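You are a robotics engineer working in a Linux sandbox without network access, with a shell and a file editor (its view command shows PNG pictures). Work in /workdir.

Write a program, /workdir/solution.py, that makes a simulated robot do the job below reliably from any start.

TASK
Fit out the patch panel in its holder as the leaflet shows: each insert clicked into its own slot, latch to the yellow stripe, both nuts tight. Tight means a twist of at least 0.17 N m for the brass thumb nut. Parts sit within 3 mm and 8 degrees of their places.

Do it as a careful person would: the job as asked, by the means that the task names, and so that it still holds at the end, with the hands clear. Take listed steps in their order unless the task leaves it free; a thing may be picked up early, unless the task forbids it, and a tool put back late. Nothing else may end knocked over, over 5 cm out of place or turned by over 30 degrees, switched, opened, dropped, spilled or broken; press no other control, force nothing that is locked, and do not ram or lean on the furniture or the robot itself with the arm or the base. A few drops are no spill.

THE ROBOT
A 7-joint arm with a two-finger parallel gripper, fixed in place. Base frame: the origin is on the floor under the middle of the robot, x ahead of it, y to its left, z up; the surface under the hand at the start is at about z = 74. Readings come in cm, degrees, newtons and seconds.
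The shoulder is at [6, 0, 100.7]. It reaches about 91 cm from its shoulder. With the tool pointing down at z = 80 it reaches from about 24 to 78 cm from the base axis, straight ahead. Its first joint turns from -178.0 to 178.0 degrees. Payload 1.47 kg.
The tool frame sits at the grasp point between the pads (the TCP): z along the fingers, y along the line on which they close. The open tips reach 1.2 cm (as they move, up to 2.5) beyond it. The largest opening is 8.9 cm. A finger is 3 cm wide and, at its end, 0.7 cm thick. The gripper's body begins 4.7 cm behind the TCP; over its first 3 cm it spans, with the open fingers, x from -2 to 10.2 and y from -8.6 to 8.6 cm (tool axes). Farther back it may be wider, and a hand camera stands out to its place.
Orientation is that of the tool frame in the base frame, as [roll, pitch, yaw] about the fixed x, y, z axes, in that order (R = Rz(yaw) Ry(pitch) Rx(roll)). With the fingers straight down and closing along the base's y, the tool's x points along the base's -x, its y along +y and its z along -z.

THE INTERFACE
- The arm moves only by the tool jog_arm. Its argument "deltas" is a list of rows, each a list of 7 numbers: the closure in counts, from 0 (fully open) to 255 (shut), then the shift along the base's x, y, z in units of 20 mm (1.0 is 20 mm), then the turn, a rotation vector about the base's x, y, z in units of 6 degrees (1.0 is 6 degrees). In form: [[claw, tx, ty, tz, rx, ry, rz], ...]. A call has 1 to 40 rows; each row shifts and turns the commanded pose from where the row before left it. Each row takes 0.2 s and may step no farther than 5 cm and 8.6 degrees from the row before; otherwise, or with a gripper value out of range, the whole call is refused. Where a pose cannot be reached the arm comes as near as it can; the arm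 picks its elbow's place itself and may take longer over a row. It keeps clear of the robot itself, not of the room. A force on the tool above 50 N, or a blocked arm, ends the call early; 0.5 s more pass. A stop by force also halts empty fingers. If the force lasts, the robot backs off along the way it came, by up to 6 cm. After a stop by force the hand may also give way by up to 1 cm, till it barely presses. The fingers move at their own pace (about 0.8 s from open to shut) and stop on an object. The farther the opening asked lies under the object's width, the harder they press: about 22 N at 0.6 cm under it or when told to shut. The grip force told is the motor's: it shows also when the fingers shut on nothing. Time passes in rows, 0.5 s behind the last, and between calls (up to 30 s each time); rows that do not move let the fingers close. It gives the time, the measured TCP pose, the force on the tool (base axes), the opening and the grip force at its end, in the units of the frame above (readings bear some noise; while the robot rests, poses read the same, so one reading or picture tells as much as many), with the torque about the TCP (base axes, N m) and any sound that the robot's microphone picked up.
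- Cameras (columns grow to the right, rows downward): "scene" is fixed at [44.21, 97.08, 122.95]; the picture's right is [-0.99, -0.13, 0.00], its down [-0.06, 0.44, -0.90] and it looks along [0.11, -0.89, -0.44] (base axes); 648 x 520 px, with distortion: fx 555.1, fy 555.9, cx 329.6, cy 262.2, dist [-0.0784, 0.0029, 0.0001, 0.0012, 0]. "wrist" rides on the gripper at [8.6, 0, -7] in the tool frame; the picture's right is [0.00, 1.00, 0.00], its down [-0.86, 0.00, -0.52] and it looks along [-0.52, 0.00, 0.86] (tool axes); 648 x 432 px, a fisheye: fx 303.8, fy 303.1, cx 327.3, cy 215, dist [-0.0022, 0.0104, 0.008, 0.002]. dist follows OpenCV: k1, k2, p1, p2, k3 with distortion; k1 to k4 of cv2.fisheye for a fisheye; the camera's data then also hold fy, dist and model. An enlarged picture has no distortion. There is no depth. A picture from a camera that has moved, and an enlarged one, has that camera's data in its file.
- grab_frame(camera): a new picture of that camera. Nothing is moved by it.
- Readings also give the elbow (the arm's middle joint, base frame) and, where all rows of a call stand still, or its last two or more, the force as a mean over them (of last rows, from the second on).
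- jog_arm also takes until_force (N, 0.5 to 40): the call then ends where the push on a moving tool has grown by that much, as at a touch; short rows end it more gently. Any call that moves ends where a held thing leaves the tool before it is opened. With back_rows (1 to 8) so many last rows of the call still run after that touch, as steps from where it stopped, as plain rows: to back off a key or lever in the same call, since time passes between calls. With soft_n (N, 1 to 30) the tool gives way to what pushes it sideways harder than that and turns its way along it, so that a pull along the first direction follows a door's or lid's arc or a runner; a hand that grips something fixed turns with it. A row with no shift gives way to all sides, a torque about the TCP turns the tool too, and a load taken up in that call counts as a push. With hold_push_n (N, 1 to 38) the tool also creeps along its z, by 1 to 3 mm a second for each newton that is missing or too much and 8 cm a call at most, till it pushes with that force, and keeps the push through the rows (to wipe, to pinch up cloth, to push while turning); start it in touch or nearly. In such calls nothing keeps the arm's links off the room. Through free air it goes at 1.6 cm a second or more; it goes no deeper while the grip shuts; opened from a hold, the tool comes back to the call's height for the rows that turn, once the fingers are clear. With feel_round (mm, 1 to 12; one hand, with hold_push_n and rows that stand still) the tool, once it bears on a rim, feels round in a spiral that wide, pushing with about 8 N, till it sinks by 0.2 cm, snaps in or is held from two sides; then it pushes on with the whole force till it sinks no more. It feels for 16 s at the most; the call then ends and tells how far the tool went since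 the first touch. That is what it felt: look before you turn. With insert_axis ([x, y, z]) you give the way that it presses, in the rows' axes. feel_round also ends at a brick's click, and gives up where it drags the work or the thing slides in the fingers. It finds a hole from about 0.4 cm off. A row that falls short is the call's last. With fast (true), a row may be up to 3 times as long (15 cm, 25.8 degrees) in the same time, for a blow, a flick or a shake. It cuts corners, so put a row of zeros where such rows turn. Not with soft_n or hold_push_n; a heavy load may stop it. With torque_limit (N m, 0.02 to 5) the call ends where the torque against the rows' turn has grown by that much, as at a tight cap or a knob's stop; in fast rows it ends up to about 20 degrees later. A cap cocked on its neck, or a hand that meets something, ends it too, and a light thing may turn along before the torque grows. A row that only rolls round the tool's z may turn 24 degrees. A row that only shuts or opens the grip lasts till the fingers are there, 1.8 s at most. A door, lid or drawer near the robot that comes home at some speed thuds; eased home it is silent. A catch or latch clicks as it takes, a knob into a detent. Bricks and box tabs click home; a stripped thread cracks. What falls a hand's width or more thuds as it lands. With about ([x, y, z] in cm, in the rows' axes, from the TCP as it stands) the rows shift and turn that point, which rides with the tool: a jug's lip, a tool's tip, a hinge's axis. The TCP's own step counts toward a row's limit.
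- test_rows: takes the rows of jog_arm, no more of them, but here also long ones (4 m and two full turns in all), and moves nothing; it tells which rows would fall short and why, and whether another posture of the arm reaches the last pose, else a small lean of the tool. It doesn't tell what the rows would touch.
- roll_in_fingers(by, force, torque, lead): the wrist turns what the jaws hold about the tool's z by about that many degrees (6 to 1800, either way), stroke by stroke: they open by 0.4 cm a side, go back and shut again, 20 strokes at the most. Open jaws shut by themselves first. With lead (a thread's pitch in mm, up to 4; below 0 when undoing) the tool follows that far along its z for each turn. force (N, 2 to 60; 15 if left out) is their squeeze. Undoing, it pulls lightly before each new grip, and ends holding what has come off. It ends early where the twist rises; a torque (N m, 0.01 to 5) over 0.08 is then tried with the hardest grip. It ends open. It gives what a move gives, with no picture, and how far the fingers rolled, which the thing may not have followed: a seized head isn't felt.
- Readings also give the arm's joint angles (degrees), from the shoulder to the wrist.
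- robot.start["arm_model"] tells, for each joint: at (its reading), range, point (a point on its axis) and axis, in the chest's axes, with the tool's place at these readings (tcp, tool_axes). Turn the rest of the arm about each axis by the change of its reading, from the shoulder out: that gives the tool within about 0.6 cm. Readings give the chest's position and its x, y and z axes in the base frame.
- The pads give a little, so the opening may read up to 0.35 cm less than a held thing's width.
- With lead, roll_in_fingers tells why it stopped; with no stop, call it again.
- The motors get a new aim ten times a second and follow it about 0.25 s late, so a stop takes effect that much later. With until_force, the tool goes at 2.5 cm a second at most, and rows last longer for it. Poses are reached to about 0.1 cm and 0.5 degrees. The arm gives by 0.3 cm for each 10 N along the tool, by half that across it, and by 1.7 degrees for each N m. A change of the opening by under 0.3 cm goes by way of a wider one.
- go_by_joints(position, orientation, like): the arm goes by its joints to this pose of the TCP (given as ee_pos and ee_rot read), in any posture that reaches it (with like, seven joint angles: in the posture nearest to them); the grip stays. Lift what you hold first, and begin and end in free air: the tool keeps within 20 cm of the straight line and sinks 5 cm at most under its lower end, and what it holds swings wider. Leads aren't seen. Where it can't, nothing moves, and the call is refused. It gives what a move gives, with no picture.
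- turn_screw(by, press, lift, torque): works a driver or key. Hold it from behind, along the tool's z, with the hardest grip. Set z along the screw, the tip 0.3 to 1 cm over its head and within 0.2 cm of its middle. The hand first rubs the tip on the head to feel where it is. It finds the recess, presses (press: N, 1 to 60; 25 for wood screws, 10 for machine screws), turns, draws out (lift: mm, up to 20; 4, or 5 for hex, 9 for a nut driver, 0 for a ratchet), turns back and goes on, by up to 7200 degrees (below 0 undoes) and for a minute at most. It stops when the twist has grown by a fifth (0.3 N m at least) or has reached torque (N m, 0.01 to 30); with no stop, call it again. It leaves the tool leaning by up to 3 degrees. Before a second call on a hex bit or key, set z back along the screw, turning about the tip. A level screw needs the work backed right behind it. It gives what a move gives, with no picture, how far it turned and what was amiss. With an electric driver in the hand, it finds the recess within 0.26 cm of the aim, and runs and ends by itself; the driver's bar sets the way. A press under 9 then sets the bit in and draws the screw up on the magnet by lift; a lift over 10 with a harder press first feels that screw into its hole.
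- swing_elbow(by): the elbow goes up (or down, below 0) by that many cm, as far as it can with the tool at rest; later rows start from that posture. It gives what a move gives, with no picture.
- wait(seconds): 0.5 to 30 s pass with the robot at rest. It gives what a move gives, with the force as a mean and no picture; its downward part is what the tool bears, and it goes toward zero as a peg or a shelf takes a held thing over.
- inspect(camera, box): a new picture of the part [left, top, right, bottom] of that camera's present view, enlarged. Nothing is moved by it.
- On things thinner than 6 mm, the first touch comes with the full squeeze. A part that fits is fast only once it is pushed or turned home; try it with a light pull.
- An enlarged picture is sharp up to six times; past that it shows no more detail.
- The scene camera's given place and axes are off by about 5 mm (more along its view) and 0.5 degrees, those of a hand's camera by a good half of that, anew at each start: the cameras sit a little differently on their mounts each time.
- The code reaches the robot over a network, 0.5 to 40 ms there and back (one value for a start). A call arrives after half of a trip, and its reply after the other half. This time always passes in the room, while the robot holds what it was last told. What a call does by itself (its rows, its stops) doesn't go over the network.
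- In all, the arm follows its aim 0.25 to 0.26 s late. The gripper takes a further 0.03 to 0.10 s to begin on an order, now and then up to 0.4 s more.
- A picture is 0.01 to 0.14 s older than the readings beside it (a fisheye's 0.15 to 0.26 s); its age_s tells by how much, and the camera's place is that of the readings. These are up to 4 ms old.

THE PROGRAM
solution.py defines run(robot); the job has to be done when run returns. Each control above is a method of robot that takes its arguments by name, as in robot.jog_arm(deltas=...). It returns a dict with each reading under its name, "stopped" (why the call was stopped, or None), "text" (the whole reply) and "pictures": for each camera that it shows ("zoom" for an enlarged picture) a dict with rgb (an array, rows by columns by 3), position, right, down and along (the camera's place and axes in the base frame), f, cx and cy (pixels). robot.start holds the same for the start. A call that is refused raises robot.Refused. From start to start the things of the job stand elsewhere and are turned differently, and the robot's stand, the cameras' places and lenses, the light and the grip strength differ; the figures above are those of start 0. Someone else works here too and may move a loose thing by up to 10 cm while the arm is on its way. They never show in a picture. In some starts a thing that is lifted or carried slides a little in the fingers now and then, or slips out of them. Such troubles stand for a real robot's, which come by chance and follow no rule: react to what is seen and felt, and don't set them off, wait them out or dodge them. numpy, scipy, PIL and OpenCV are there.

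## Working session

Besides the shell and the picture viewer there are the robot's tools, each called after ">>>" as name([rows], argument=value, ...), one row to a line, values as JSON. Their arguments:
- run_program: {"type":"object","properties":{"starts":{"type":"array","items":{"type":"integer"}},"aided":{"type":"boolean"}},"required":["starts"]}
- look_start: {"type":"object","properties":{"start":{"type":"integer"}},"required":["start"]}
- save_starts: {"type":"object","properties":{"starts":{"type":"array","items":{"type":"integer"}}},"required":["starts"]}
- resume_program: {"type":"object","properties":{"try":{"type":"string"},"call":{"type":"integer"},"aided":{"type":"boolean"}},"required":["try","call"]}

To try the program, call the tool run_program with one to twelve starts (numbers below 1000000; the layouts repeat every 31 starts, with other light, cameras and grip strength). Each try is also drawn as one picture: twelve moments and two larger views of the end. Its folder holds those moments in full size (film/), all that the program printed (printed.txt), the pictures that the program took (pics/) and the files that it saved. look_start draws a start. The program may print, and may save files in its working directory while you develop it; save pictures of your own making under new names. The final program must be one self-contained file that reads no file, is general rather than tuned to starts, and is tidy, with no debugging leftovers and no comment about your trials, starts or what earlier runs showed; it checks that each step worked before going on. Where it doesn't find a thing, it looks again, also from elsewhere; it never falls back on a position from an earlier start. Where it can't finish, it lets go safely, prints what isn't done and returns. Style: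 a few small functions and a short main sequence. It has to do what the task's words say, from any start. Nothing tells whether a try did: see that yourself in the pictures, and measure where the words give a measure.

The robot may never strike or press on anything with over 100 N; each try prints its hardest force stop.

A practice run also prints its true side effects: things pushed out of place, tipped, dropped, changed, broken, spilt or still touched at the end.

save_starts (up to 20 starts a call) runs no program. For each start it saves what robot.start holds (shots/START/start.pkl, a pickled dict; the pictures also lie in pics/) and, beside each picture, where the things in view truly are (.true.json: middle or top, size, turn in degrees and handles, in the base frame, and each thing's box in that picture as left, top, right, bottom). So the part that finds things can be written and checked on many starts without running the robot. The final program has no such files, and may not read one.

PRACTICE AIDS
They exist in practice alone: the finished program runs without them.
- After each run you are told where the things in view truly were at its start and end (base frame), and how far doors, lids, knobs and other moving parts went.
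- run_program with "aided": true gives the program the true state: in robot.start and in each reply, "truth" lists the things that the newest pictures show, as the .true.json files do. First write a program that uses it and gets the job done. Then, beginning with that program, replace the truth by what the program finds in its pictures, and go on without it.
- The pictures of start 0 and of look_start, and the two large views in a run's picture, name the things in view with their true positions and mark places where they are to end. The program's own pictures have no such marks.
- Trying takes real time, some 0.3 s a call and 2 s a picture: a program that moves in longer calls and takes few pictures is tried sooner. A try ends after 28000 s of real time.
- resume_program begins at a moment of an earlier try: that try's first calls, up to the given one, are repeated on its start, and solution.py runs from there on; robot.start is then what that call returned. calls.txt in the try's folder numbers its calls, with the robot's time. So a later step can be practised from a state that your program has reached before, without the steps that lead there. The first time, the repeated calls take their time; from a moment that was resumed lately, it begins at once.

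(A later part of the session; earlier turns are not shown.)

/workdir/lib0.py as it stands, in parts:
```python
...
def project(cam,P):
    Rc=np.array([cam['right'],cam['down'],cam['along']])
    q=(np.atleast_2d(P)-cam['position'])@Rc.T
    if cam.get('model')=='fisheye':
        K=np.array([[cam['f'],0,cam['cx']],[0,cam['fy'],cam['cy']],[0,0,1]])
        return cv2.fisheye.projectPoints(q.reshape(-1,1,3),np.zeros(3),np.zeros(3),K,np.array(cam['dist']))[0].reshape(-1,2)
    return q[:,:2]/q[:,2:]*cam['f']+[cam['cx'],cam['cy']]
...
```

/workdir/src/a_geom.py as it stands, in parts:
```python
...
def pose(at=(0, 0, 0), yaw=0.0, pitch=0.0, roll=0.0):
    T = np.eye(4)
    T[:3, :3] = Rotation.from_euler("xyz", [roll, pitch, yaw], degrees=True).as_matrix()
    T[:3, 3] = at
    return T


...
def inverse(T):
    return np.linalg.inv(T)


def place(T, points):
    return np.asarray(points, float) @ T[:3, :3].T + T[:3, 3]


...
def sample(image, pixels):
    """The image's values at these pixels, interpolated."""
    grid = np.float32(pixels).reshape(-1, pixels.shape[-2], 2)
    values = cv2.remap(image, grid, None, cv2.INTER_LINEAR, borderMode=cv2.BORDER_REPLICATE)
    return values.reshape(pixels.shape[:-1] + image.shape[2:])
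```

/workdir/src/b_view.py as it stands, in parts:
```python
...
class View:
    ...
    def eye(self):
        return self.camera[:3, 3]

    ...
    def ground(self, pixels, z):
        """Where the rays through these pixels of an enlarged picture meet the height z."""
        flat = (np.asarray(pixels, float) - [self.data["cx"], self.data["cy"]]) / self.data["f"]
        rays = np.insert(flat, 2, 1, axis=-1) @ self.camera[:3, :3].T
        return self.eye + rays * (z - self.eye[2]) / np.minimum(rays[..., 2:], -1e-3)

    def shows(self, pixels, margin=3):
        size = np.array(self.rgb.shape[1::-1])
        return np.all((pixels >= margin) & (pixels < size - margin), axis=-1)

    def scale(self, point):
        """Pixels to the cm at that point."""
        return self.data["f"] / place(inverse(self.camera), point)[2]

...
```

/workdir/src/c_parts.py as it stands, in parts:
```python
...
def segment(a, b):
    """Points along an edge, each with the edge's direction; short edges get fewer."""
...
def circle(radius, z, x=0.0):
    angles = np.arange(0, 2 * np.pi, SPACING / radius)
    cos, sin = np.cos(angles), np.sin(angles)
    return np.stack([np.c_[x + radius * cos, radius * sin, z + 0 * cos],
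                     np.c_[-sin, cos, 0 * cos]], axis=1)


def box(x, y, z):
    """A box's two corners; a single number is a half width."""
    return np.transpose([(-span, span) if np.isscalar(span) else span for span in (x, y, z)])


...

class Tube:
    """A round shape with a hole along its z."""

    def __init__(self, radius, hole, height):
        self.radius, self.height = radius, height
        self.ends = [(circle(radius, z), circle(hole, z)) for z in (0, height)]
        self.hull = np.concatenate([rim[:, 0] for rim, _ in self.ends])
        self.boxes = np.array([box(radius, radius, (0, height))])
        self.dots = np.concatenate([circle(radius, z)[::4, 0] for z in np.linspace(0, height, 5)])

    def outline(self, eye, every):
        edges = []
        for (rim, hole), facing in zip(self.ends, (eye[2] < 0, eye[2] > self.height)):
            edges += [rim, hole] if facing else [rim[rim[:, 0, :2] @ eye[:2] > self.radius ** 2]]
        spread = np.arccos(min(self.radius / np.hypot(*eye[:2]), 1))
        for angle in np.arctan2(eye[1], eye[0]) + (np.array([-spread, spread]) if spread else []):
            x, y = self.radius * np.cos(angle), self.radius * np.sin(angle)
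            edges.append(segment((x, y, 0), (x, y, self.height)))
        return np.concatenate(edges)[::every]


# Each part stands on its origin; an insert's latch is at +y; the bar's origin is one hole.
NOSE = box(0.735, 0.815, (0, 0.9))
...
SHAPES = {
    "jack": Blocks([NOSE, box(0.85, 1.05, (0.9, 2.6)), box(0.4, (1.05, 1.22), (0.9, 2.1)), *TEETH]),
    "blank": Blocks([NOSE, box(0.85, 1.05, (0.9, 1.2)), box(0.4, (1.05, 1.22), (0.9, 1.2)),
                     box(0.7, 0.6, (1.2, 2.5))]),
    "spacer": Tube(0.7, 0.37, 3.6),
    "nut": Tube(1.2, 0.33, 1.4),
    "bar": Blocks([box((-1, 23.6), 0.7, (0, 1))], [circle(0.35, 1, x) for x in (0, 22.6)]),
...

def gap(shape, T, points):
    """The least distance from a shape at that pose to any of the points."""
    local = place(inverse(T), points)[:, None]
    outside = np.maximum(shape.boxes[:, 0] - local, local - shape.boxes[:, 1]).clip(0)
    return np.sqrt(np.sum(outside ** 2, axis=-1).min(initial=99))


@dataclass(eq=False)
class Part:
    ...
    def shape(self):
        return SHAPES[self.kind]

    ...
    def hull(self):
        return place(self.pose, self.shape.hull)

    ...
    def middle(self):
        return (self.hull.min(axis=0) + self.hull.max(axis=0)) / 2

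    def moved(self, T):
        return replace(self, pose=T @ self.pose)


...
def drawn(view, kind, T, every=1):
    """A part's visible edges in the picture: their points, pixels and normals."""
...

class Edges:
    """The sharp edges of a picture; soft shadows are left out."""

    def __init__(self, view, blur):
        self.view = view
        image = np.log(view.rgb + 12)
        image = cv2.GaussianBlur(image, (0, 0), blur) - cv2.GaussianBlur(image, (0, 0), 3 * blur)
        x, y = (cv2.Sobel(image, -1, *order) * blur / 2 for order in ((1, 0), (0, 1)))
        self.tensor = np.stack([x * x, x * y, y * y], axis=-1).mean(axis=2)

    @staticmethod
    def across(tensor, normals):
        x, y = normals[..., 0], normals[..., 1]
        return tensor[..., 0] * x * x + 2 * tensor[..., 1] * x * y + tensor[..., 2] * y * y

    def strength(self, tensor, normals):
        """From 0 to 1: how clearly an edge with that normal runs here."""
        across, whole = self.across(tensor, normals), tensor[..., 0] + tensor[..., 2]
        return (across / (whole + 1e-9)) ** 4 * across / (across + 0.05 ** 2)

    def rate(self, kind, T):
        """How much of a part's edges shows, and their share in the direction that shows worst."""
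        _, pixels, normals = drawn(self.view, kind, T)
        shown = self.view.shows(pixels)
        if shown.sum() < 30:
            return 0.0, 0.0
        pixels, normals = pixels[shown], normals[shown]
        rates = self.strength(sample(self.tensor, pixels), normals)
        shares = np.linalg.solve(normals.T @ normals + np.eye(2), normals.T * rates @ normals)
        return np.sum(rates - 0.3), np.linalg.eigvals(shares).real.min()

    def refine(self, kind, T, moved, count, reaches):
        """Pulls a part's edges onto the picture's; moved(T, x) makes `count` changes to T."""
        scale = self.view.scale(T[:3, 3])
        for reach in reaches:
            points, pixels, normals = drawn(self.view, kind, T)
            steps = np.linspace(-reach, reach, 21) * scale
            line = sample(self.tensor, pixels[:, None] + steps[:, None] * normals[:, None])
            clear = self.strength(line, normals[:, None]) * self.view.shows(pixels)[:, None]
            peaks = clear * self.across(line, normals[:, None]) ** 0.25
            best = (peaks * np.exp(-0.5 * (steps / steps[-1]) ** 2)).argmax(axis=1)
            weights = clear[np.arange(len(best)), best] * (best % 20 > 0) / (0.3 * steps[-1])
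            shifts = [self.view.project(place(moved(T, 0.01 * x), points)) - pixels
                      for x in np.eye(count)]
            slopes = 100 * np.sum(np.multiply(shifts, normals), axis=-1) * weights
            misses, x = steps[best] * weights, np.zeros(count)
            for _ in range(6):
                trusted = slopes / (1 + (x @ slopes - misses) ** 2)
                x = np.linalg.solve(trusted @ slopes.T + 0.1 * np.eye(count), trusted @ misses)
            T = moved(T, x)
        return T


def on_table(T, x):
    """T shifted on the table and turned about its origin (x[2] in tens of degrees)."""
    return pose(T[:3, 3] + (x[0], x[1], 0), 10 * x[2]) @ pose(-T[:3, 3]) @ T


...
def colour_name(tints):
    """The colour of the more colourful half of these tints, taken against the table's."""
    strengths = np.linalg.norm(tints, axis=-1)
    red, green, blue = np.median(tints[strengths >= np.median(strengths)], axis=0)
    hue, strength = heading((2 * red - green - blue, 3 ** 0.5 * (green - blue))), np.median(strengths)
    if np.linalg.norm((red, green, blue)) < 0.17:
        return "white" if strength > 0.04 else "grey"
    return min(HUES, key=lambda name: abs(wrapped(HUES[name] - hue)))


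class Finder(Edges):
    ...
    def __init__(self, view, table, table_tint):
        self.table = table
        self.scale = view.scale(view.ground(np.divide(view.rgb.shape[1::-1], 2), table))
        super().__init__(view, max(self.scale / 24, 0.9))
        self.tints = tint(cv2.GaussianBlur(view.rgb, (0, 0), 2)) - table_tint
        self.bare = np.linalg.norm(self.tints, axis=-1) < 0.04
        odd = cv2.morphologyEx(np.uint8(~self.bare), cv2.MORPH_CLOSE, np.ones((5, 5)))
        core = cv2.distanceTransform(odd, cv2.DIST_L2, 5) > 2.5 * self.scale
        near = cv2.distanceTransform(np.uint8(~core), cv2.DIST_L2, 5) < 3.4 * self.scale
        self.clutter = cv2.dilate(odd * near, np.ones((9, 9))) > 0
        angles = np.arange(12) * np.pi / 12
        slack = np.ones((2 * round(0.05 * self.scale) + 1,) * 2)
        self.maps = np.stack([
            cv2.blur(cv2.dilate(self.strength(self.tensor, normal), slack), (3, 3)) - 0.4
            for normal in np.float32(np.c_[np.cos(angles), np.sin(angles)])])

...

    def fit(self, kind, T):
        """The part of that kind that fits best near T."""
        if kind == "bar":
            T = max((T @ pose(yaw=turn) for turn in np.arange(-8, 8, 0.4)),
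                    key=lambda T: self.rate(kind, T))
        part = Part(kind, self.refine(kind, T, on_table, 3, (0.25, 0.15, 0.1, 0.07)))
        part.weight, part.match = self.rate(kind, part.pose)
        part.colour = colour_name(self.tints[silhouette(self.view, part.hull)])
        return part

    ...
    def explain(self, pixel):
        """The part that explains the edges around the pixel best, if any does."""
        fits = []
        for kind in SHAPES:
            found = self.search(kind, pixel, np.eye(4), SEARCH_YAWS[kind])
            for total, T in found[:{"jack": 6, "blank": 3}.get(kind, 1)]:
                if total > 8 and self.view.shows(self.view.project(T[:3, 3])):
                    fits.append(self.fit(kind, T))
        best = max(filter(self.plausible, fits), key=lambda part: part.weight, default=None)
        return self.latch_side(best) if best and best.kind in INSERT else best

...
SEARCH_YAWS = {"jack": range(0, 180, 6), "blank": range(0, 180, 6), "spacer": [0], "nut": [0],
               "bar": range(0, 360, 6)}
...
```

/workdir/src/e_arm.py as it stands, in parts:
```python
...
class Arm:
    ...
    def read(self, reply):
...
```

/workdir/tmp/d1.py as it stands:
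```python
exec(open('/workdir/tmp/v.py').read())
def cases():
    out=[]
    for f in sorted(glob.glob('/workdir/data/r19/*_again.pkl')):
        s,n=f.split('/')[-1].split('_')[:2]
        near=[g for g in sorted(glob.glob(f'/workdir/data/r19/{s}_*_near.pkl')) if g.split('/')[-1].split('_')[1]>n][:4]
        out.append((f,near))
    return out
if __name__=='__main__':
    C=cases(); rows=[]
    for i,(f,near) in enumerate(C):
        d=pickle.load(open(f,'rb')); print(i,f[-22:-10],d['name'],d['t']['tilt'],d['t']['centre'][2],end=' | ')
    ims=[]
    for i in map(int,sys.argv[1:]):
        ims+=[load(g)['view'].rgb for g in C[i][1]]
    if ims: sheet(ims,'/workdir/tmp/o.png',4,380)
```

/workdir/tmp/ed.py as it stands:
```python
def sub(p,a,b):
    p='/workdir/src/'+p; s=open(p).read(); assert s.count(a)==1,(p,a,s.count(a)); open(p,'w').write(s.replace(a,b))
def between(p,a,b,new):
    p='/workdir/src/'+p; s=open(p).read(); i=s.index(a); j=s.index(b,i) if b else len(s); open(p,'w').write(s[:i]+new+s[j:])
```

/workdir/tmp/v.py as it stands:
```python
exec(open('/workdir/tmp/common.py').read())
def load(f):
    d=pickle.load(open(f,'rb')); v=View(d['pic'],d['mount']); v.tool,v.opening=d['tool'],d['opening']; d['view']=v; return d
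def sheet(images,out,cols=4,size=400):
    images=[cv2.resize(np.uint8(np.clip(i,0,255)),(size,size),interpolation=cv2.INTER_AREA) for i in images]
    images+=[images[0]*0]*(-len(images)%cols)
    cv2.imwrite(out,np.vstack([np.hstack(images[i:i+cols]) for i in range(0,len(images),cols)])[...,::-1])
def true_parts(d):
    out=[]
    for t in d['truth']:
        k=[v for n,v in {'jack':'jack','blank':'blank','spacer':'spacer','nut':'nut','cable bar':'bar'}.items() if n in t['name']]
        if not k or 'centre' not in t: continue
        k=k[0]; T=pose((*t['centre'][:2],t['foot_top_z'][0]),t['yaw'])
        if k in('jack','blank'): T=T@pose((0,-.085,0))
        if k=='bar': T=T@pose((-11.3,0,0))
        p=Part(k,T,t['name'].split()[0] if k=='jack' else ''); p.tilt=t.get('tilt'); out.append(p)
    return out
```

>>> run_program(starts=[0,1,2,3], aided=true)

```text
start 0: the program ran to its end; ended at 92 s after 55 calls; force stops 0; side effects: none; picture: runs/020_start0/film.png
truly, at the start (base frame, cm): cable bar middle [54.6, 26.7, 74.5], turned -87.0 degrees; long spacer middle [47.8, 20.0, 75.8], turned -70.0 degrees; long spacer middle [51.9, -4.2, 75.8], turned 163.0 degrees; blue keystone jack middle [49.9, -0.3, 75.6], turned 156.0 degrees; yellow keystone jack middle [69.9, 44.3, 75.6], turned 150.0 degrees; blank insert middle [69.9, 30.5, 75.2], turned -165.0 degrees; red keystone jack middle [47.5, 24.0, 75.6], turned -62.0 degrees; green keystone jack middle [59.1, 5.3, 75.6], turned -117.0 degrees; white keystone jack middle [37.5, 11.7, 75.6], turned -146.0 degrees; blank insert middle [48.0, 15.0, 75.2], turned 69.0 degrees; orange keystone jack middle [39.1, 37.1, 75.6], turned 160.0 degrees; brass thumb nut middle [51.4,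 45.5, 74.7], turned -92.0 degrees; brass thumb nut middle [70.9, 1.7, 74.7], turned 163.0 degrees; orange patch lead middle [54.5, -22.3, 74.3]; first orange patch plug middle [64.1, -17.7, 74.5], turned -90.0 degrees; second orange patch plug middle [64.1, -26.9, 74.5], turned -90.0 degrees
truly, at the end (base frame, cm): cable bar middle [54.6, 26.7, 74.5], turned -87.0 degrees; long spacer middle [47.8, 20.0, 75.8], turned -70.0 degrees; long spacer middle [51.9, -4.2, 75.8], turned 163.0 degrees; blue keystone jack middle [49.9, -0.3, 75.6], turned 156.0 degrees; yellow keystone jack middle [69.9, 44.3, 75.6], turned 150.0 degrees; blank insert middle [69.9, 30.5, 75.2], turned -165.0 degrees; red keystone jack middle [47.5, 24.0, 75.6], turned -62.0 degrees; green keystone jack middle [59.1, 5.3, 75.6], turned -117.0 degrees; white keystone jack middle [37.5, 11.7, 75.6], turned -146.0 degrees; blank insert middle [48.0, 15.0, 75.2], turned 69.0 degrees; orange keystone jack middle [39.1, 37.1, 75.6], turned 160.0 degrees; brass thumb nut middle [51.4, 45.5, 74.7], turned -92.0 degrees; brass thumb nut middle [70.9, 1.7, 74.7], turned 163.0 degrees; orange patch lead middle [54.5, -22.3, 74.3]; first orange patch plug middle [64.1, -17.7, 74.5], turned -90.0 degrees; patch panel middle [62.5, 21.0, 78.6], turned -90.0 degrees

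start 1: the program ran to its end; ended at 88 s after 55 calls; force stops 0; side effects: none; picture: runs/020_start1/film.png
truly, at the start (base frame, cm): cable bar middle [53.7, 15.7, 74.5], turned 9.0 degrees; long spacer middle [57.1, 37.0, 75.8], turned -138.0 degrees; long spacer middle [64.0, -7.2, 75.8], turned -107.0 degrees; blue keystone jack middle [80.4, 22.1, 75.6], turned 165.0 degrees; yellow keystone jack middle [50.5, 6.3, 75.6], turned -64.0 degrees; blank insert middle [80.0, 14.5, 75.2], turned -41.0 degrees; red keystone jack middle [76.9, 37.1, 75.6], turned 110.0 degrees; green keystone jack middle [65.0, 3.5, 75.6], turned 117.0 degrees; white keystone jack middle [80.5, 8.4, 75.6], turned 161.0 degrees; blank insert middle [64.5, 24.7, 75.2], turned -94.0 degrees; orange keystone jack middle [62.7, 9.1, 75.6], turned 30.0 degrees; brass thumb nut middle [66.5, 32.5, 74.7], turned -169.0 degrees; brass thumb nut middle [82.0, -6.3, 74.7], turned 70.0 degrees; patch panel middle [72.5, 11.0, 78.6], turned -90.0 degrees
truly, at the end (base frame, cm): cable bar middle [53.7, 15.7, 74.5], turned 9.0 degrees; long spacer middle [57.1, 37.0, 75.8], turned -138.0 degrees; long spacer middle [64.0, -7.2, 75.8], turned -107.0 degrees; blue keystone jack middle [80.4, 22.1, 75.6], turned 165.0 degrees; yellow keystone jack middle [50.5, 6.3, 75.6], turned -64.0 degrees; blank insert middle [80.0, 14.5, 75.2], turned -41.0 degrees; red keystone jack middle [76.9, 37.1, 75.6], turned 110.0 degrees; green keystone jack middle [65.0, 3.5, 75.6], turned 117.0 degrees; white keystone jack middle [80.5, 8.4, 75.6], turned 161.0 degrees; blank insert middle [64.5, 24.7, 75.2], turned -94.0 degrees; orange keystone jack middle [62.7, 9.1, 75.6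], turned 30.0 degrees; brass thumb nut middle [66.5, 32.5, 74.7], turned -169.0 degrees; brass thumb nut middle [82.0, -6.3, 74.7], turned 70.0 degrees; patch panel middle [72.5, 11.0, 78.6], turned -90.0 degrees; orange patch lead middle [64.5, -32.3, 74.3]; first orange patch plug middle [74.1, -27.7, 74.5], turned -90.0 degrees

start 2: the program ran to its end; ended at 87 s after 55 calls; force stops 0; side effects: none; picture: runs/020_start2/film.png
truly, at the start (base frame, cm): cable bar middle [59.6, 10.1, 74.5], turned 100.0 degrees; long spacer middle [73.8, 15.4, 75.8], turned 20.0 degrees; long spacer middle [67.5, -17.7, 75.8], turned -35.0 degrees; blue keystone jack middle [55.9, -9.7, 75.6], turned 94.0 degrees; yellow keystone jack middle [53.4, 35.6, 75.6], turned -81.0 degrees; blank insert middle [76.5, 3.3, 75.2], turned 155.0 degrees; red keystone jack middle [59.1, -14.2, 75.6], turned -110.0 degrees; green keystone jack middle [61.8, -18.5, 75.6], turned -88.0 degrees; white keystone jack middle [70.7, -8.5, 75.6], turned -124.0 degrees; blank insert middle [80.3, 36.6, 75.2], turned -138.0 degrees; orange keystone jack middle [59.5, -4.9, 75.6], turned -11.0 degrees; brass thumb nut middle [59.5, 38.7, 74.7], turned 63.0 degrees; brass thumb nut middle [69.5, -13.0, 74.7], turned -93.0 degrees; patch panel middle [67.5, 11.0, 78.6], turned -90.0 degrees
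truly, at the end (base frame, cm): cable bar middle [59.6, 10.1, 74.5], turned 100.0 degrees; long spacer middle [73.8, 15.4, 75.8], turned 20.0 degrees; long spacer middle [67.5, -17.7, 75.8], turned -35.0 degrees; blue keystone jack middle [55.9, -9.7, 75.6], turned 94.0 degrees; yellow keystone jack middle [53.4, 35.6, 75.6], turned -81.0 degrees; blank insert middle [76.5, 3.3, 75.2], turned 155.0 degrees; red keystone jack middle [59.1, -14.2, 75.6], turned -110.0 degrees; green keystone jack middle [61.8, -18.5, 75.6], turned -88.0 degrees; white keystone jack middle [70.7, -8.5, 75.6], turned -124.0 degrees; blank insert middle [80.3, 36.6, 75.2], turned -138.0 degrees; orange keystone jack middle [59.5, -4.9, 75.6], turned -11.0 degrees; brass thumb nut middle [59.5, 38.7, 74.7], turned 63.0 degrees; brass thumb nut middle [69.5, -13.0, 74.7], turned -93.0 degrees; patch panel middle [67.5, 11.0, 78.6], turned -90.0 degrees; patch panel leaflet middle [92.5, 10.8, 87.3], turned -100.0 degrees; first orange patch plug latch middle [70.5, -27.7, 75.0], turned to -0.0 degrees (shut 0.0, open 8.0)
truly, parts that move: first orange patch plug latch turns from 0 (shut) to 8 (open) degrees: -0 at the start, -0 to -0 on the way, -0 at the end

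start 3: the program ran to its end; ended at 89 s after 55 calls; force stops 0; side effects: none; picture: runs/020_start3/film.png
truly, at the start (base frame, cm): cable bar middle [60.8, 16.8, 74.5], turned -88.0 degrees; long spacer middle [74.0, 23.1, 75.8], turned 161.0 degrees; long spacer middle [63.0, -10.1, 75.8], turned -79.0 degrees; blue keystone jack middle [48.1, 5.5, 75.6], turned 148.0 degrees; yellow keystone jack middle [56.2, 19.5, 75.6], turned 55.0 degrees; blank insert middle [78.2, -19.9, 75.2], turned -24.0 degrees; red keystone jack middle [53.6, 38.6, 75.6], turned -106.0 degrees; green keystone jack middle [41.9, 2.6, 75.6], turned -81.0 degrees; white keystone jack middle [72.0, 6.7, 75.6], turned -14.0 degrees; blank insert middle [73.6, 11.6, 75.2], turned 113.0 degrees; orange keystone jack middle [53.0, 13.8, 75.6], turned -156.0 degrees; brass thumb nut middle [53.6, 30.7, 74.7], turned -42.0 degrees; brass thumb nut middle [62.3, -17.3, 74.7], turned -150.0 degrees; patch panel middle [67.5, 11.0, 78.6], turned -90.0 degrees; orange patch lead middle [59.5, -32.3, 74.3]; first orange patch plug middle [69.1, -27.7, 74.5], turned -90.0 degrees
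truly, at the end (base frame, cm): cable bar middle [60.8, 16.8, 74.5], turned -88.0 degrees; long spacer middle [74.0, 23.1, 75.8], turned 161.0 degrees; long spacer middle [63.0, -10.1, 75.8], turned -79.0 degrees; blue keystone jack middle [48.1, 5.5, 75.6], turned 148.0 degrees; yellow keystone jack middle [56.2, 19.5, 75.6], turned 55.0 degrees; blank insert middle [78.2, -19.9, 75.2], turned -24.0 degrees; red keystone jack middle [53.6, 38.6, 75.6], turned -106.0 degrees; green keystone jack middle [41.9, 2.6, 75.6], turned -81.0 degrees; white keystone jack middle [72.0, 6.7, 75.6], turned -14.0 degrees; blank insert middle [73.6, 11.6, 75.2], turned 113.0 degrees; orange keystone jack middle [53.0, 13.8, 75.6], turned -156.0 degrees; brass thumb nut middle [53.6, 30.7, 74.7], turned -42.0 degrees; brass thumb nut middle [62.3, -17.3, 74.7], turned -150.0 degrees; patch panel middle [67.5, 11.0, 78.6], turned -90.0 degrees; patch panel leaflet middle [90.8, 8.8, 87.3], turned -77.0 degrees; first orange patch plug middle [69.1, -27.7, 74.5], turned -90.0 degrees
```

```bash
cd /workdir && head -3 $(find runs/020_start0 -name log.txt) | cut -c1-1800; for s in 0 1 2 3; do tail -n +2 $(find runs/020_start$s -name log.txt) | grep -v "^{" | cut -c1-190; done
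```

```text
{'at': [-100.46, -47.0, 62.68, 119.78, 40.58, 87.29, 130.02], 'range': [[-175.0, 175.0], [-116.0, 118.0], [-175.0, 175.0], [-3.0, 181.0], [-175.0, 175.0], [-95.0, 178.0], [-175.0, 175.0]], 'point': [[6.0, 0.0, 0.0], [6.0, 0.0, 0.0], [9.89, 21.07, 19.98], [14.18, 18.61, 21.74], [40.24, -4.53, 26.0], [40.24, -4.53, 26.0], [45.13, -10.35, 16.3]], 'axis': [[0.0, 0.0, 1.0], [0.9834, -0.1815, 0.0], [0.1327, 0.7193, 0.6819], [0.5612, 0.5126, -0.6499], [0.6431, -0.7643, -0.0475], [0.7652, 0.6438, 0.0], [-0.0001, 0.0001, -1.0]], 'slides': [False, False, False, False, False, False, False], 'tcp': [45.13, -10.35, 1.32], 'tool_axes': [[-1.0, -0.0011, 0.0001], [-0.0011, 1.0, 0.0001], [-0.0001, 0.0001, -1.0]]}
r 38
{'stopped': None, 'text': 'every row is in reach', 'every row is in reach': '', 'truth': [{'name': 'cable bar', 'centre': [54.6, 26.7, 74.5], 'size': [24.6, 1.4, 1.0], 'yaw': -87.0, 'tilt': 0, 'foot_top_z': [74.0, 75.0]}, {'name': 'long spacer', 'centre': [47.8, 20.0, 75.8], 'size': [1.4, 1.4, 3.6], 'yaw': -70.0, 'tilt': 0, 'foot_top_z': [74.0, 77.6]}, {'name': 'long spacer', 'centre': [51.9, -4.2, 75.8], 'size': [1.4, 1.4, 3.6], 'yaw': 163.0, 'tilt': 0, 'foot_top_z': [74.0, 77.6]}, {'name': 'blue keystone jack', 'centre': [49.9, -0.3, 75.6], 'size': [1.7, 2.3, 3.3], 'yaw': 156.0, 'tilt': 0, 'foot_top_z': [74.0, 77.3]}, {'name': 'yellow keystone jack', 'centre': [69.9, 44.3, 75.6], 'size': [1.7, 2.3, 3.3], 'yaw': 150.0, 'tilt': 0, 'foot_top_z': [74.0, 77.3]}, {'name': 'blank insert', 'centre': [69.9, 30.5, 75.2], 'size': [1.7, 2.3, 2.5], 'yaw': -165.0, 'tilt': 0, 'foot_top_z': [74.0, 76.5]}, {'name': 'red keystone jack', 'centre': [47.5, 24.0, 75.6], 'size': [1.7, 2.3, 3.3], 'yaw': -62.0, 'tilt': 0, 'foot_top_z': [74.0, 77.3]}, {'name': 'green keystone jack', 'centre':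 [59.1, 5.3, 75.6], 'size': [1.7, 2.3, 3.3], 'yaw': -117.0, 'tilt': 0, 'foot_top_z': [74.0, 77.3]}, {'name': 'white keystone jack', 'centre': [37.5, 11.7, 75.6], 'size': [1.7, 2.3, 3.3], 'yaw': -146.0, 'tilt': 0, 'foot_top_z': [74.0, 77.3]}, {'name': 'blank insert', 'centre': [48.0, 15.0, 75.2], 'size': [1.7, 2.3, 2.5], 'yaw': 69.0, 'tilt': 0, 'foot_top_z': [74.0, 76.5]}, {'name': 'orange keystone jack', 'centre': [39.1, 37.1, 75.6], 'size': [1.7, 2.3, 3.3], 'yaw': 160.0, 'tilt': 0, 'foot_top_z': [74.0, 77.3]}, {'name': 'brass thumb nut', 'centre': [51.4, 45.5, 74.7], 'size': [2.4, 2.4, 1.4], 'yaw': -92.0, 'tilt': 0, 'foot_top_z': [74.0, 75.4]}, {'name': 'brass thumb nut', 'centre': [70.9, 1.7, 74.7], 'siz
r 38
0 -30 model [48.  0.] err 0.14 0.2 None [0, 13, 0, 108, 0, 89, 0] elb [18, 0, 128] | every row is in reach
0 62 model [12.  0.] err 0.06 0.1 None [38, -54, -64, 174, -152, 27, 109] elb [-9, -18, 120] | every row is in reach
30 -30 model [ 46. -29.] err 0.19 0.1 None [63, 20, -62, 112, 3, 84, -32] elb [16, 9, 127] | every row is in reach
30 62 model [ 14. -74.] err 0.16 0.2 None [44, -53, -98, 174, -60, -11, -30] elb [-8, -20, 118] | every row is in reach
60 -30 model [ 42. -56.] err 0.17 0.2 None [85, 12, -74, 122, -12, 74, -46] elb [12, 7, 129] | every row is in reach
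60 62 model [ 26. -92.] err 0.29 0.2 None [49, -85, -93, 155, -37, 41, -64] elb [-9, -26, 103] | every row is in reach
90 -30 model [ 35. -82.] err 0.33 0.1 None [87, -18, -65, 134, -45, 75, -45] elb [10, -7, 129] | every row is in reach
90 62 model [  39. -105.] err 0.33 0.3 None [71, -82, -91, 130, -22, 69, -86] elb [1, -29, 105] | every row is in reach
120 -30 model [  28. -108.] err 0.31 0.1 None [77, -35, -54, 146, -63, 72, -62] elb [7, -15, 126] | every row is in reach
120 62 model [  49. -120.] err 0.25 0.2 None [97, -74, -96, 104, -16, 95, -104] elb [14, -27, 108] | every row is in reach
150 -30 model [  22. -140.] err 0.43 0.3 None [68, -52, -53, 157, -76, 65, -89] elb [2, -21, 121] | every row is in reach
150 62 model [  56. -143.] err 0.44 0.3 None [123, -69, -106, 81, -17, 119, -123] elb [25, -21, 110] | every row is in reach
-45 -30 model [44. 43.] err 0.49 0.2 None [46, 15, -62, 115, 26, 87, 19] elb [16, 4, 129] | every row is in reach
-45 62 model [19. 84.] err 0.54 0.2 None [36, -19, -4, 162, -83, 61, 137] elb [2, -3, 130] | every row is in reach
-90 -30 model [35. 82.] err 0.67 0.1 None [50, -19, -64, 136, 14, 60, 70] elb [5, -9, 129] | every row is in reach
-90 62 model [ 39. 105.] err 0.69 0.3 None [45, 11, -13, 127, -47, 86, 144] elb [14, 6, 128] | every row is in reach
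-135 -30 model [ 25. 123.] err 0.56 0.4 None [32, -36, -46, 158, -2, 32, 125] elb [-4, -11, 126] | every row is in reach
-135 62 model [ 53. 130.] err 0.75 0.2 None [37, 36, -24, 91, -18, 109, 148] elb [24, 11, 122] | every row is in reach
r 48
0 -30 model [57.  0.] err 0.07 0.1 None [8, 33, -10, 79, 4, 98, -3] elb [26, 1, 122] | every row is in reach
0 62 model [21.  0.] err 0.1 0.1 None [-16, 9, 16, 166, 2, -56, -3] elb [15, -1, 129] | every row is in reach
30 -30 model [ 56. -30.] err 0.16 0.1 None [25, 31, -24, 85, -2, 92, -28] elb [24, 6, 123] | every row is in reach
30 62 model [ 23. -68.] err 0.15 0.1 None [42, -12, -54, 150, 110, 32, -145] elb [7, -5, 130] | every row is in reach
60 -30 model [ 51. -58.] err 0.19 0.2 None [29, 22, -20, 99, -15, 80, -46] elb [21, 6, 126] | every row is in reach
60 62 model [ 34. -88.] err 0.26 0.1 None [3, 8, -30, 134, 77, 70, -138] elb [15, -2, 129] | every row is in reach
90 -30 model [ 44. -83.] err 0.29 0.2 None [31, 10, -18, 116, -29, 65, -62] elb [15, 4, 129] | every row is in reach
90 62 model [  47. -102.] err 0.22 0.2 None [-8, 27, -21, 106, 59, 95, -142] elb [23, -4, 124] | every row is in reach
120 -30 model [  37. -110.] err 0.33 0.3 None [24, -1, -13, 131, -40, 47, -81] elb [11, 1, 130] | every row is in reach
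120 62 model [  58. -117.] err 0.41 0.0 None [-12, 46, -14, 72, 44, 116, -147] elb [30, -6, 117] | every row is in reach
150 -30 model [  31. -142.] err 0.41 0.3 None [16, -8, -12, 142, -43, 27, -110] elb [7, -1, 130] | every row is in reach
150 62 model [  66. -141.] err 0.61 3.8 None [-13, 72, 8, 22, 18, 139, -149] elb [35, -6, 105] | would fall short: row 12 (row 12: the arm is stretched; short by 0.3 cm and 4.0 degrees; no c
-45 -30 model [54. 44.] err 0.53 3.7 None [-6, 28, -6, 88, 21, 94, 29] elb [25, -2, 124] | every row is in reach
-45 62 model [28. 80.] err 0.68 4.1 None [11, -4, 9, 144, -86, 50, 132] elb [9, 1, 130] | every row is in reach
-90 -30 model [44. 83.] err 0.72 3.8 None [-4, 11, -12, 114, 37, 70, 56] elb [17, -2, 129] | every row is in reach
-90 62 model [ 47. 102.] err 0.63 3.6 None [30, 23, -4, 108, -49, 85, 136] elb [21, 8, 126] | every row is in reach
-135 -30 model [ 34. 125.] err 0.74 3.7 None [7, -7, -16, 140, 46, 35, 90] elb [8, -1, 130] | every row is in reach
-135 62 model [ 63. 127.] err 0.65 3.7 None [22, 54, -12, 58, -22, 119, 144] elb [31, 9, 114] | every row is in reach
r 58
0 -30 model [67.  0.] err 0.2 5.4 None [1, 59, -3, 33, 2, 112, -1] elb [34, 0, 111] | would fall short: row 4 (row 4: the arm is stretched; short by 0.3 cm and 5.0 degrees; no clear posture 
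0 62 model [31.  0.] err 0.3 5.0 None [-8, 23, 8, 147, 2, -57, -4] elb [22, -2, 126] | every row is in reach
30 -30 model [ 65. -31.] err 0.3 5.3 None [9, 51, -9, 49, -4, 102, -28] elb [32, 4, 115] | every row is in reach
30 62 model [ 33. -65.] err 0.27 5.3 None [-19, 10, 8, 133, 117, 43, -145] elb [16, -3, 129] | every row is in reach
60 -30 model [ 60. -59.] err 0.41 5.3 None [10, 38, -3, 72, -18, 87, -48] elb [28, 4, 120] | every row is in reach
60 62 model [ 43. -86.] err 0.4 5.0 None [-36, 24, 16, 115, 75, 63, -133] elb [20, -9, 125] | every row is in reach
90 -30 model [ 54. -84.] err 0.46 5.1 None [8, 26, 3, 92, -28, 70, -68] elb [23, 3, 125] | every row is in reach
90 62 model [  56. -100.] err 0.39 5.1 None [-39, 46, 22, 81, 45, 87, -125] elb [26, -14, 118] | every row is in reach
120 -30 model [  46. -111.] err 0.53 5.1 None [1, 16, 8, 108, -33, 51, -91] elb [19, 1, 127] | every row is in reach
120 62 model [  67. -115.] err 0.97 10.2 None [-22, 72, 24, 24, 19, 119, -123] elb [34, -9, 105] | would fall short: row 11, 12 (row 11: the arm is stretched; short by 0.4 cm and 8.0 degrees
home 150 the arm did not arrive (out of reach)
150 -30 model [  41. -143.] err 0.06 0.4 None [-14, 10, 17, 123, -42, 28, -113] elb [16, -1, 129] | every row is in reach
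150 62 model [  76. -139.] err 1.28 31.7 None [-10, 68, 22, 21, -5, 118, -148] elb [35, -3, 107] | would fall short: row 9, 10, 11, 12 (row 9: the arm is stretched; short by 0.3 cm and 7.0 d
back 150 the arm did not arrive (out of reach)
-45 -30 model [63. 45.] err 0.09 0.4 None [-10, 51, 4, 50, 15, 102, 38] elb [32, -4, 115] | every row is in reach
-45 62 model [37. 77.] err 0.16 0.3 None [31, 14, -16, 126, -89, 47, 133] elb [17, 5, 128] | every row is in reach
-90 -30 model [54. 84.] err 0.19 0.1 None [-9, 28, -4, 91, 33, 72, 64] elb [24, -3, 124] | every row is in reach
-90 62 model [ 56. 100.] err 0.2 0.1 None [39, 44, -23, 82, -42, 84, 124] elb [26, 13, 119] | every row is in reach
-135 -30 model [ 43. 126.] err 0.26 0.3 None [3, 12, -10, 117, 42, 39, 98] elb [17, 0, 128] | every row is in reach
-135 62 model [ 72. 125.] err 1.05 26.0 None [15, 67, -20, 25, -6, 117, 136] elb [34, 6, 108] | would fall short: row 9, 10, 11, 12 (row 9: the arm is stretched; short by 0.1 cm and 3.0 degr
back -135 the arm did not arrive (out of reach)
r 66
0 -30 model [75.  0.] err 0.97 21.2 None [1, 62, -4, 28, 3, 99, -1] elb [34, 0, 110] | would fall short: row 2, 3, 4 (row 2: the arm is stretched; short by 0.3 cm and 6.0 degrees; no clear p
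0 62 model [39.  0.] err 0.98 21.1 None [-6, 43, 7, 127, 0, -73, -5] elb [30, -2, 119] | every row is in reach
30 -30 model [ 73. -31.] err 0.95 21.3 None [3, 55, -3, 40, -2, 92, -29] elb [33, 1, 113] | every row is in reach
30 62 model [ 41. -63.] err 0.9 21.1 None [-54, 34, 44, 120, 121, 44, -165] elb [20, -14, 123] | every row is in reach
60 -30 model [ 68. -59.] err 0.95 21.1 None [2, 48, 4, 54, -10, 83, -54] elb [31, 1, 116] | every row is in reach
60 62 model [ 50. -84.] err 1.06 21.0 None [-55, 49, 43, 99, 68, 58, -134] elb [23, -18, 117] | every row is in reach
back 60 the arm did not arrive (out of reach)
90 -30 model [ 61. -85.] err 0.07 0.3 None [10, 46, 2, 61, -31, 81, -72] elb [30, 5, 117] | every row is in reach
90 62 model [ 63. -99.] err 0.11 0.2 None [-35, 66, 34, 50, 29, 88, -110] elb [31, -14, 109] | every row is in reach
120 -30 model [  54. -112.] err 0.08 0.4 None [3, 31, 8, 88, -39, 56, -90] elb [26, 2, 123] | every row is in reach
120 62 model [  75. -114.] err 1.76 43.4 None [-11, 67, 21, 23, -3, 101, -121] elb [35, -4, 108] | would fall short: row 7, 8, 9, 10, 11, 12 (row 7: the arm is stretched; short by 0.2 cm and
back 120 the arm did not arrive (out of reach)
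150 -30 model [  49. -143.] err 0.15 0.4 None [-6, 23, 11, 104, -39, 33, -118] elb [22, -1, 126] | every row is in reach
150 62 model [  84. -138.] err 2.11 51.7 None [-8, 60, 20, 34, -11, 96, -147] elb [34, -2, 111] | would fall short: row 6, 7, 8, 9, 10, 11, 12 (row 6: the arm is stretched; short by 0.2 cm a
back 150 the arm did not arrive (out of reach)
-45 -30 model [71. 45.] err 0.64 17.6 None [-4, 66, -1, 21, 9, 102, 42] elb [35, -2, 108] | would fall short: row 3, 4 (row 3: the arm is stretched; short by 0.3 cm and 7.0 degrees; no clear
-45 62 model [45. 76.] err 0.68 17.7 None [54, 39, -43, 110, -90, 46, 145] elb [21, 15, 121] | every row is in reach
-90 -30 model [61. 85.] err 0.72 17.7 None [-1, 41, -7, 67, 17, 74, 79] elb [29, -1, 120] | every row is in reach
-90 62 model [63. 99.] err 0.71 17.9 None [36, 77, -38, 41, -38, 97, 111] elb [32, 15, 103] | every row is in reach
-135 -30 model [ 51. 127.] err 0.8 19.1 None [6, 29, -11, 88, 16, 54, 117] elb [25, 1, 124] | every row is in reach
-135 62 model [ 80. 124.] err 2.75 44.4 None [9, 64, -15, 26, 0, 102, 129] elb [34, 3, 109] | would fall short: row 5, 6, 7, 8, 9, 10, 11, 12 (row 5: the arm is stretched; short by 0.3 cm an
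back -135 the arm did not arrive (out of reach)
```

```bash
cd /workdir && cp -r src tmp/src_018 && python - <<'E'
exec(open('tmp/ed.py').read())
between('c_parts.py','class Tube:','# Each part stands on its origin','''class Discs:
    """A round shape: discs (radius, bottom, top) on the z axis, with a hole through them."""

    def __init__(self, hole, *discs):
        self.discs = np.array(discs)
        self.boxes = np.array([box(radius, radius, ends) for radius, *ends in discs])
        rims = np.concatenate([circle(radius, z) for radius, *ends in discs for z in ends])
        self.hull = rims[:, 0]
        self.edges = np.concatenate([rims, circle(hole, 0), circle(hole, discs[-1][2])])
        self.dots = np.concatenate([circle(radius, z)[::4, 0] for radius, low, high in discs
                                    for z in np.linspace(low, high, int(high - low) + 2)])

    def outline(self, eye, every):
        edges = [self.edges]
        for radius, low, high in self.discs[self.discs[:, 0] < np.hypot(*eye[:2])]:
            spread = np.arccos(radius / np.hypot(*eye[:2]))
            for angle in np.arctan2(eye[1], eye[0]) + np.array([-spread, spread]):
                x, y = radius * np.cos(angle), radius * np.sin(angle)
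                edges.append(segment((x, y, low), (x, y, high)))
        edges = np.concatenate(edges)[::every]
        points, rays = edges[:, :1], eye - edges[:, :1] + 1e-9
        ends = np.sort((self.discs[:, 1:] + (0.01, -0.01) - points[..., 2:]) / rays[..., 2:])
        nearest = -np.sum(points[..., :2] * rays[..., :2], -1) / np.sum(rays[..., :2] ** 2, -1)
        nearest = np.clip(nearest, ends[..., 0].clip(0), ends[..., 1])[..., None]
        inside = np.linalg.norm((points + nearest * rays)[..., :2], axis=-1) < self.discs[:, 0] - 0.01
        return edges[~np.any(inside & (ends[..., 1] > 0), axis=1)]


''')
sub('c_parts.py','Tube(0.7, 0.37, 3.6)','Discs(0.37, (0.7, 0, 3.6))')
sub('c_parts.py','Tube(1.2, 0.33, 1.4)','Discs(0.33, (0.6, 0, 0.5), (1.2, 0.5, 1.4))')
between('c_parts.py','def gap(','@dataclass(eq=False)','''def distances(shape, T, points):
    """How far each point lies from a shape at that pose; below 0 where it is inside."""
    local = place(inverse(T), points)[:, None]
    outside = np.maximum(shape.boxes[:, 0] - local, local - shape.boxes[:, 1])
    return np.min(np.linalg.norm(outside.clip(0), axis=-1) + outside.max(axis=-1).clip(None, 0), 1)


def gap(shape, T, points):
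    return distances(shape, T, points).min(initial=10)


''')
sub('c_parts.py','''        return (self.hull.min(axis=0) + self.hull.max(axis=0)) / 2
''','''        return place(self.pose, self.shape.hull.min(axis=0) + np.ptp(self.shape.hull, axis=0) / 2)

    @property
    def tilt(self):
        return np.degrees(np.arccos(np.clip(self.pose[2, 2], -1, 1)))
''')
between('c_parts.py','class Edges:','def on_table','''class Edges:
    """The sharp edges that a picture shows round a point; soft shadows are left out."""

    def __init__(self, view, point, hidden=False):
        self.view, self.scale = view, view.scale(point)
        self.open = np.ones(view.rgb.shape[:2], np.float32) * np.logical_not(hidden)
        image, blur = np.log(view.rgb + 12), max(self.scale / 24, 0.9)
        image = cv2.GaussianBlur(image, (0, 0), blur) - cv2.GaussianBlur(image, (0, 0), 3 * blur)
        x, y = (cv2.Sobel(image, -1, *order) * blur / 2 for order in ((1, 0), (0, 1)))
        self.tensor = np.stack([x * x, x * y, y * y], axis=-1).mean(axis=2) * self.open[..., None]
        angles = np.arange(12) * np.pi / 12
        slack = np.ones((2 * round(0.05 * self.scale) + 1,) * 2)
        self.maps = self.open * np.stack([
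            cv2.blur(cv2.dilate(self.strength(self.tensor, normal), slack), (3, 3)) - 0.4
            for normal in np.float32(np.c_[np.cos(angles), np.sin(angles)])])

    @staticmethod
    def across(tensor, normals):
        x, y = normals[..., 0], normals[..., 1]
        return tensor[..., 0] * x * x + 2 * tensor[..., 1] * x * y + tensor[..., 2] * y * y

    def strength(self, tensor, normals):
        """From 0 to 1: how clearly an edge with that normal runs here."""
        across, whole = self.across(tensor, normals), tensor[..., 0] + tensor[..., 2]
        return (across / (whole + 1e-9)) ** 4 * across / (across + 0.05 ** 2)

    def scores(self, kind, T, offsets):
        """How well a part, or the bar's end, fits at T when shifted by each of the offsets."""
        points, pixels, normals = drawn(self.view, kind, T, 2)
        bins = np.round(np.arctan2(*normals.T[::-1]) * 12 / np.pi).astype(int) % 12
        shifts = self.view.project(T[:3, 3] + offsets) - self.view.project(T[:3, 3])
        strides = (1, self.open.shape[1])
        cells = bins * self.open.size + np.round(pixels).astype(int) @ strides
        cells = cells[points[:, 0] < 3.5, None] + np.round(shifts).astype(int) @ strides
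        return self.maps.take(cells, mode="clip").sum(axis=0)

    def rate(self, kind, T):
        """How much of a part's edges shows, and their share in the direction that shows worst."""
        _, pixels, normals = drawn(self.view, kind, T)
        shown = self.view.shows(pixels) & (sample(self.open, pixels) > 0.5)
        if shown.sum() < 30:
            return 0.0, 0.0
        pixels, normals = pixels[shown], normals[shown]
        rates = self.strength(sample(self.tensor, pixels), normals)
        shares = np.linalg.solve(normals.T @ normals + np.eye(2), normals.T * rates @ normals)
        return np.sum(rates - 0.3), np.linalg.eigvals(shares).real.min()

    def pull(self, kind, T, changed, reach):
        """How each changed pose moves a part's edges, and how far off the picture's edges lie."""
        points, pixels, normals = drawn(self.view, kind, T)
        steps = np.linspace(-reach, reach, 21) * self.view.scale(T[:3, 3])
        line = sample(self.tensor, pixels[:, None] + steps[:, None] * normals[:, None])
        clear = self.strength(line, normals[:, None]) * self.view.shows(pixels)[:, None]
        peaks = clear * self.across(line, normals[:, None]) ** 0.25
        best = (peaks * np.exp(-0.5 * (steps / steps[-1]) ** 2)).argmax(axis=1)
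        weights = clear[np.arange(len(best)), best] * (best % 20 > 0) / (0.3 * steps[-1])
        shifts = [self.view.project(place(other, points)) - pixels for other in changed]
        return np.vstack([np.sum(np.multiply(shifts, normals), axis=-1), steps[best]]) * weights


def refined(pictures, kind, T, moved, count, reaches):
    """Pulls a part's edges onto the pictures'; moved(T, x) makes `count` changes to T."""
    for reach in reaches:
        changed = [moved(T, 0.01 * x) for x in np.eye(count)]
        pulls = np.hstack([edges.pull(kind, T, changed, reach) for edges in pictures])
        slopes, misses, x = 100 * pulls[:-1], pulls[-1], np.zeros(count)
        for _ in range(6):
            trusted = slopes / (1 + (x @ slopes - misses) ** 2)
            x = np.linalg.solve(trusted @ slopes.T + 0.1 * np.eye(count), trusted @ misses)
        T = moved(T, x)
    return T


''')
between('c_parts.py','''        self.scale = view.scale(view.ground''','''        self.tints = tint''','''        super().__init__(view, view.ground(np.divide(view.rgb.shape[1::-1], 2), table))
''')
between('c_parts.py','''        angles = np.arange(12) * np.pi / 12
        slack = np.ones((2 * round(0.05 * self.scale) + 1,) * 2)
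        self.maps = np.stack([''','''    def fit(self, kind, T):''','''
    def search(self, kind, pixel):
        """For each yaw, the place around the pixel where that kind of part fits best."""
        offsets = 0.1 * np.array(list(product(range(-12, 13), range(-12, 13), [0])))
        height = 0.6 * SHAPES[kind].hull[:, 2].max()
        origin, found = self.view.ground(pixel, self.table + height) - (0, 0, height), []
        for yaw in SEARCH_YAWS[kind]:
            scores = self.scores(kind, pose(origin, yaw), offsets)
            found.append((scores.max(), pose(origin + offsets[scores.argmax()], yaw)))
        return sorted(found, key=lambda fit: -fit[0])

''')
sub('c_parts.py','self.refine(kind, T, on_table','refined([self], kind, T, on_table')
sub('c_parts.py','''            found = self.search(kind, pixel, np.eye(4), SEARCH_YAWS[kind])
            for total, T in found[:''','''            for total, T in self.search(kind, pixel)[:''')
sub('c_parts.py','''    strengths = np.linalg.norm(tints, axis=-1)
''','''    if not len(tints):
        return ""
    strengths = np.linalg.norm(tints, axis=-1)
''')
E
cat tmp/f4.py tmp/l5.py | head -70; python - <<'E'
exec(open('/workdir/tmp/d1.py').read().split("if __name__")[0])
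C=cases(); d=load(C[0][0]); print(d['view'].rgb.shape, load(C[0][1][0])['view'].rgb.shape, d.keys())
E
```

```text
exec(open('/workdir/tmp/v.py').read())
R=pickle.load(open('tmp/finds.pkl','rb'))
for k in ('white jack','jack','blank','spacer','nut','bar'):
    sel=[r for r in R if (r['name']==k or (k=='jack' and 'jack' in r['name'] and r['name']!='white jack'))]
    for ok in (True,False):
        s=[r for r in sel if r['ok']==ok]
        if s: print(k,ok,len(s),*['%s %s'%(f,np.percentile([r[f] for r in s],[0,5,50,95,100]).round(2)) for f in('match','weak','ring','inside')])
bad=[r for r in R if not r['ok']]
ims=[]
for i,r in enumerate(bad[:60]):
    im=cv2.resize(r['crop'],(160,160)); 
    cv2.putText(im,'%d %s %d,%d'%(i,r['name'][:8],*r['uv']),(2,12),0,.4,(255,255,0),1); cv2.putText(im,'%.2f %.2f %.2f %.2f'%(r['match'],r['weak'],r['ring'],r['inside']),(2,154),0,.4,(255,255,0),1); ims.append(im)
sheet(ims,'tmp/o.png',10,160)
exec(open('/workdir/tmp/v.py').read())
items=[]
for f in sorted(glob.glob('data/r1[58]/*look.pkl')):
    d=load(f); v=d['view']; c=v.ground(np.divide(v.rgb.shape[1::-1],2),75.5)
    if v.scale(c)<45: continue
    ps=[p for p in true_parts(d) if np.linalg.norm(p.middle-c)<1.5 and not p.tilt]
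    if not ps: continue
    p=ps[0]; F=Finder(v,d['panel'][2,3]-2.2,d['tint']); q=F.explain(v.project(p.middle))
    if q is None or q.name!=p.name: print(f,p.name,'MISSED',q and q.name); continue
    right=q.pose if (inverse(q.pose)@p.pose)[0,0]>0 else q.pose@pose(yaw=180)
    items.append(dict(f=f,kind=p.kind,name=p.name,T=right,ok=right is q.pose,sure=q.sure,match=q.match,eye=unit(place(inverse(right),v.eye))))
pickle.dump(items,open('tmp/close2.pkl','wb'))
for k in ('jack','blank','spacer','nut'):
    s=[i for i in items if i['kind']==k]; print(k,len(s),np.percentile([i['match'] for i in s],[0,5,50,100]).round(2))
    if k in INSERT:
        s=[i for i in s if abs(i['eye'][1])<.08]; print('  aligned',len(s),'unsure',sum(not i['sure'] for i in s),'wrong',sum(not i['ok'] for i in s),'wrong+sure',sum(i['sure'] and not i['ok'] for i in s))
(648, 648, 3) (648, 648, 3) dict_keys(['kind', 'n', 'pic', 'tool', 'opening', 'mount', 'panel', 'tint', 'truth', 'held', 'fitted', 'loose', 'ref', 'name', 't', 'where', 'view'])
```

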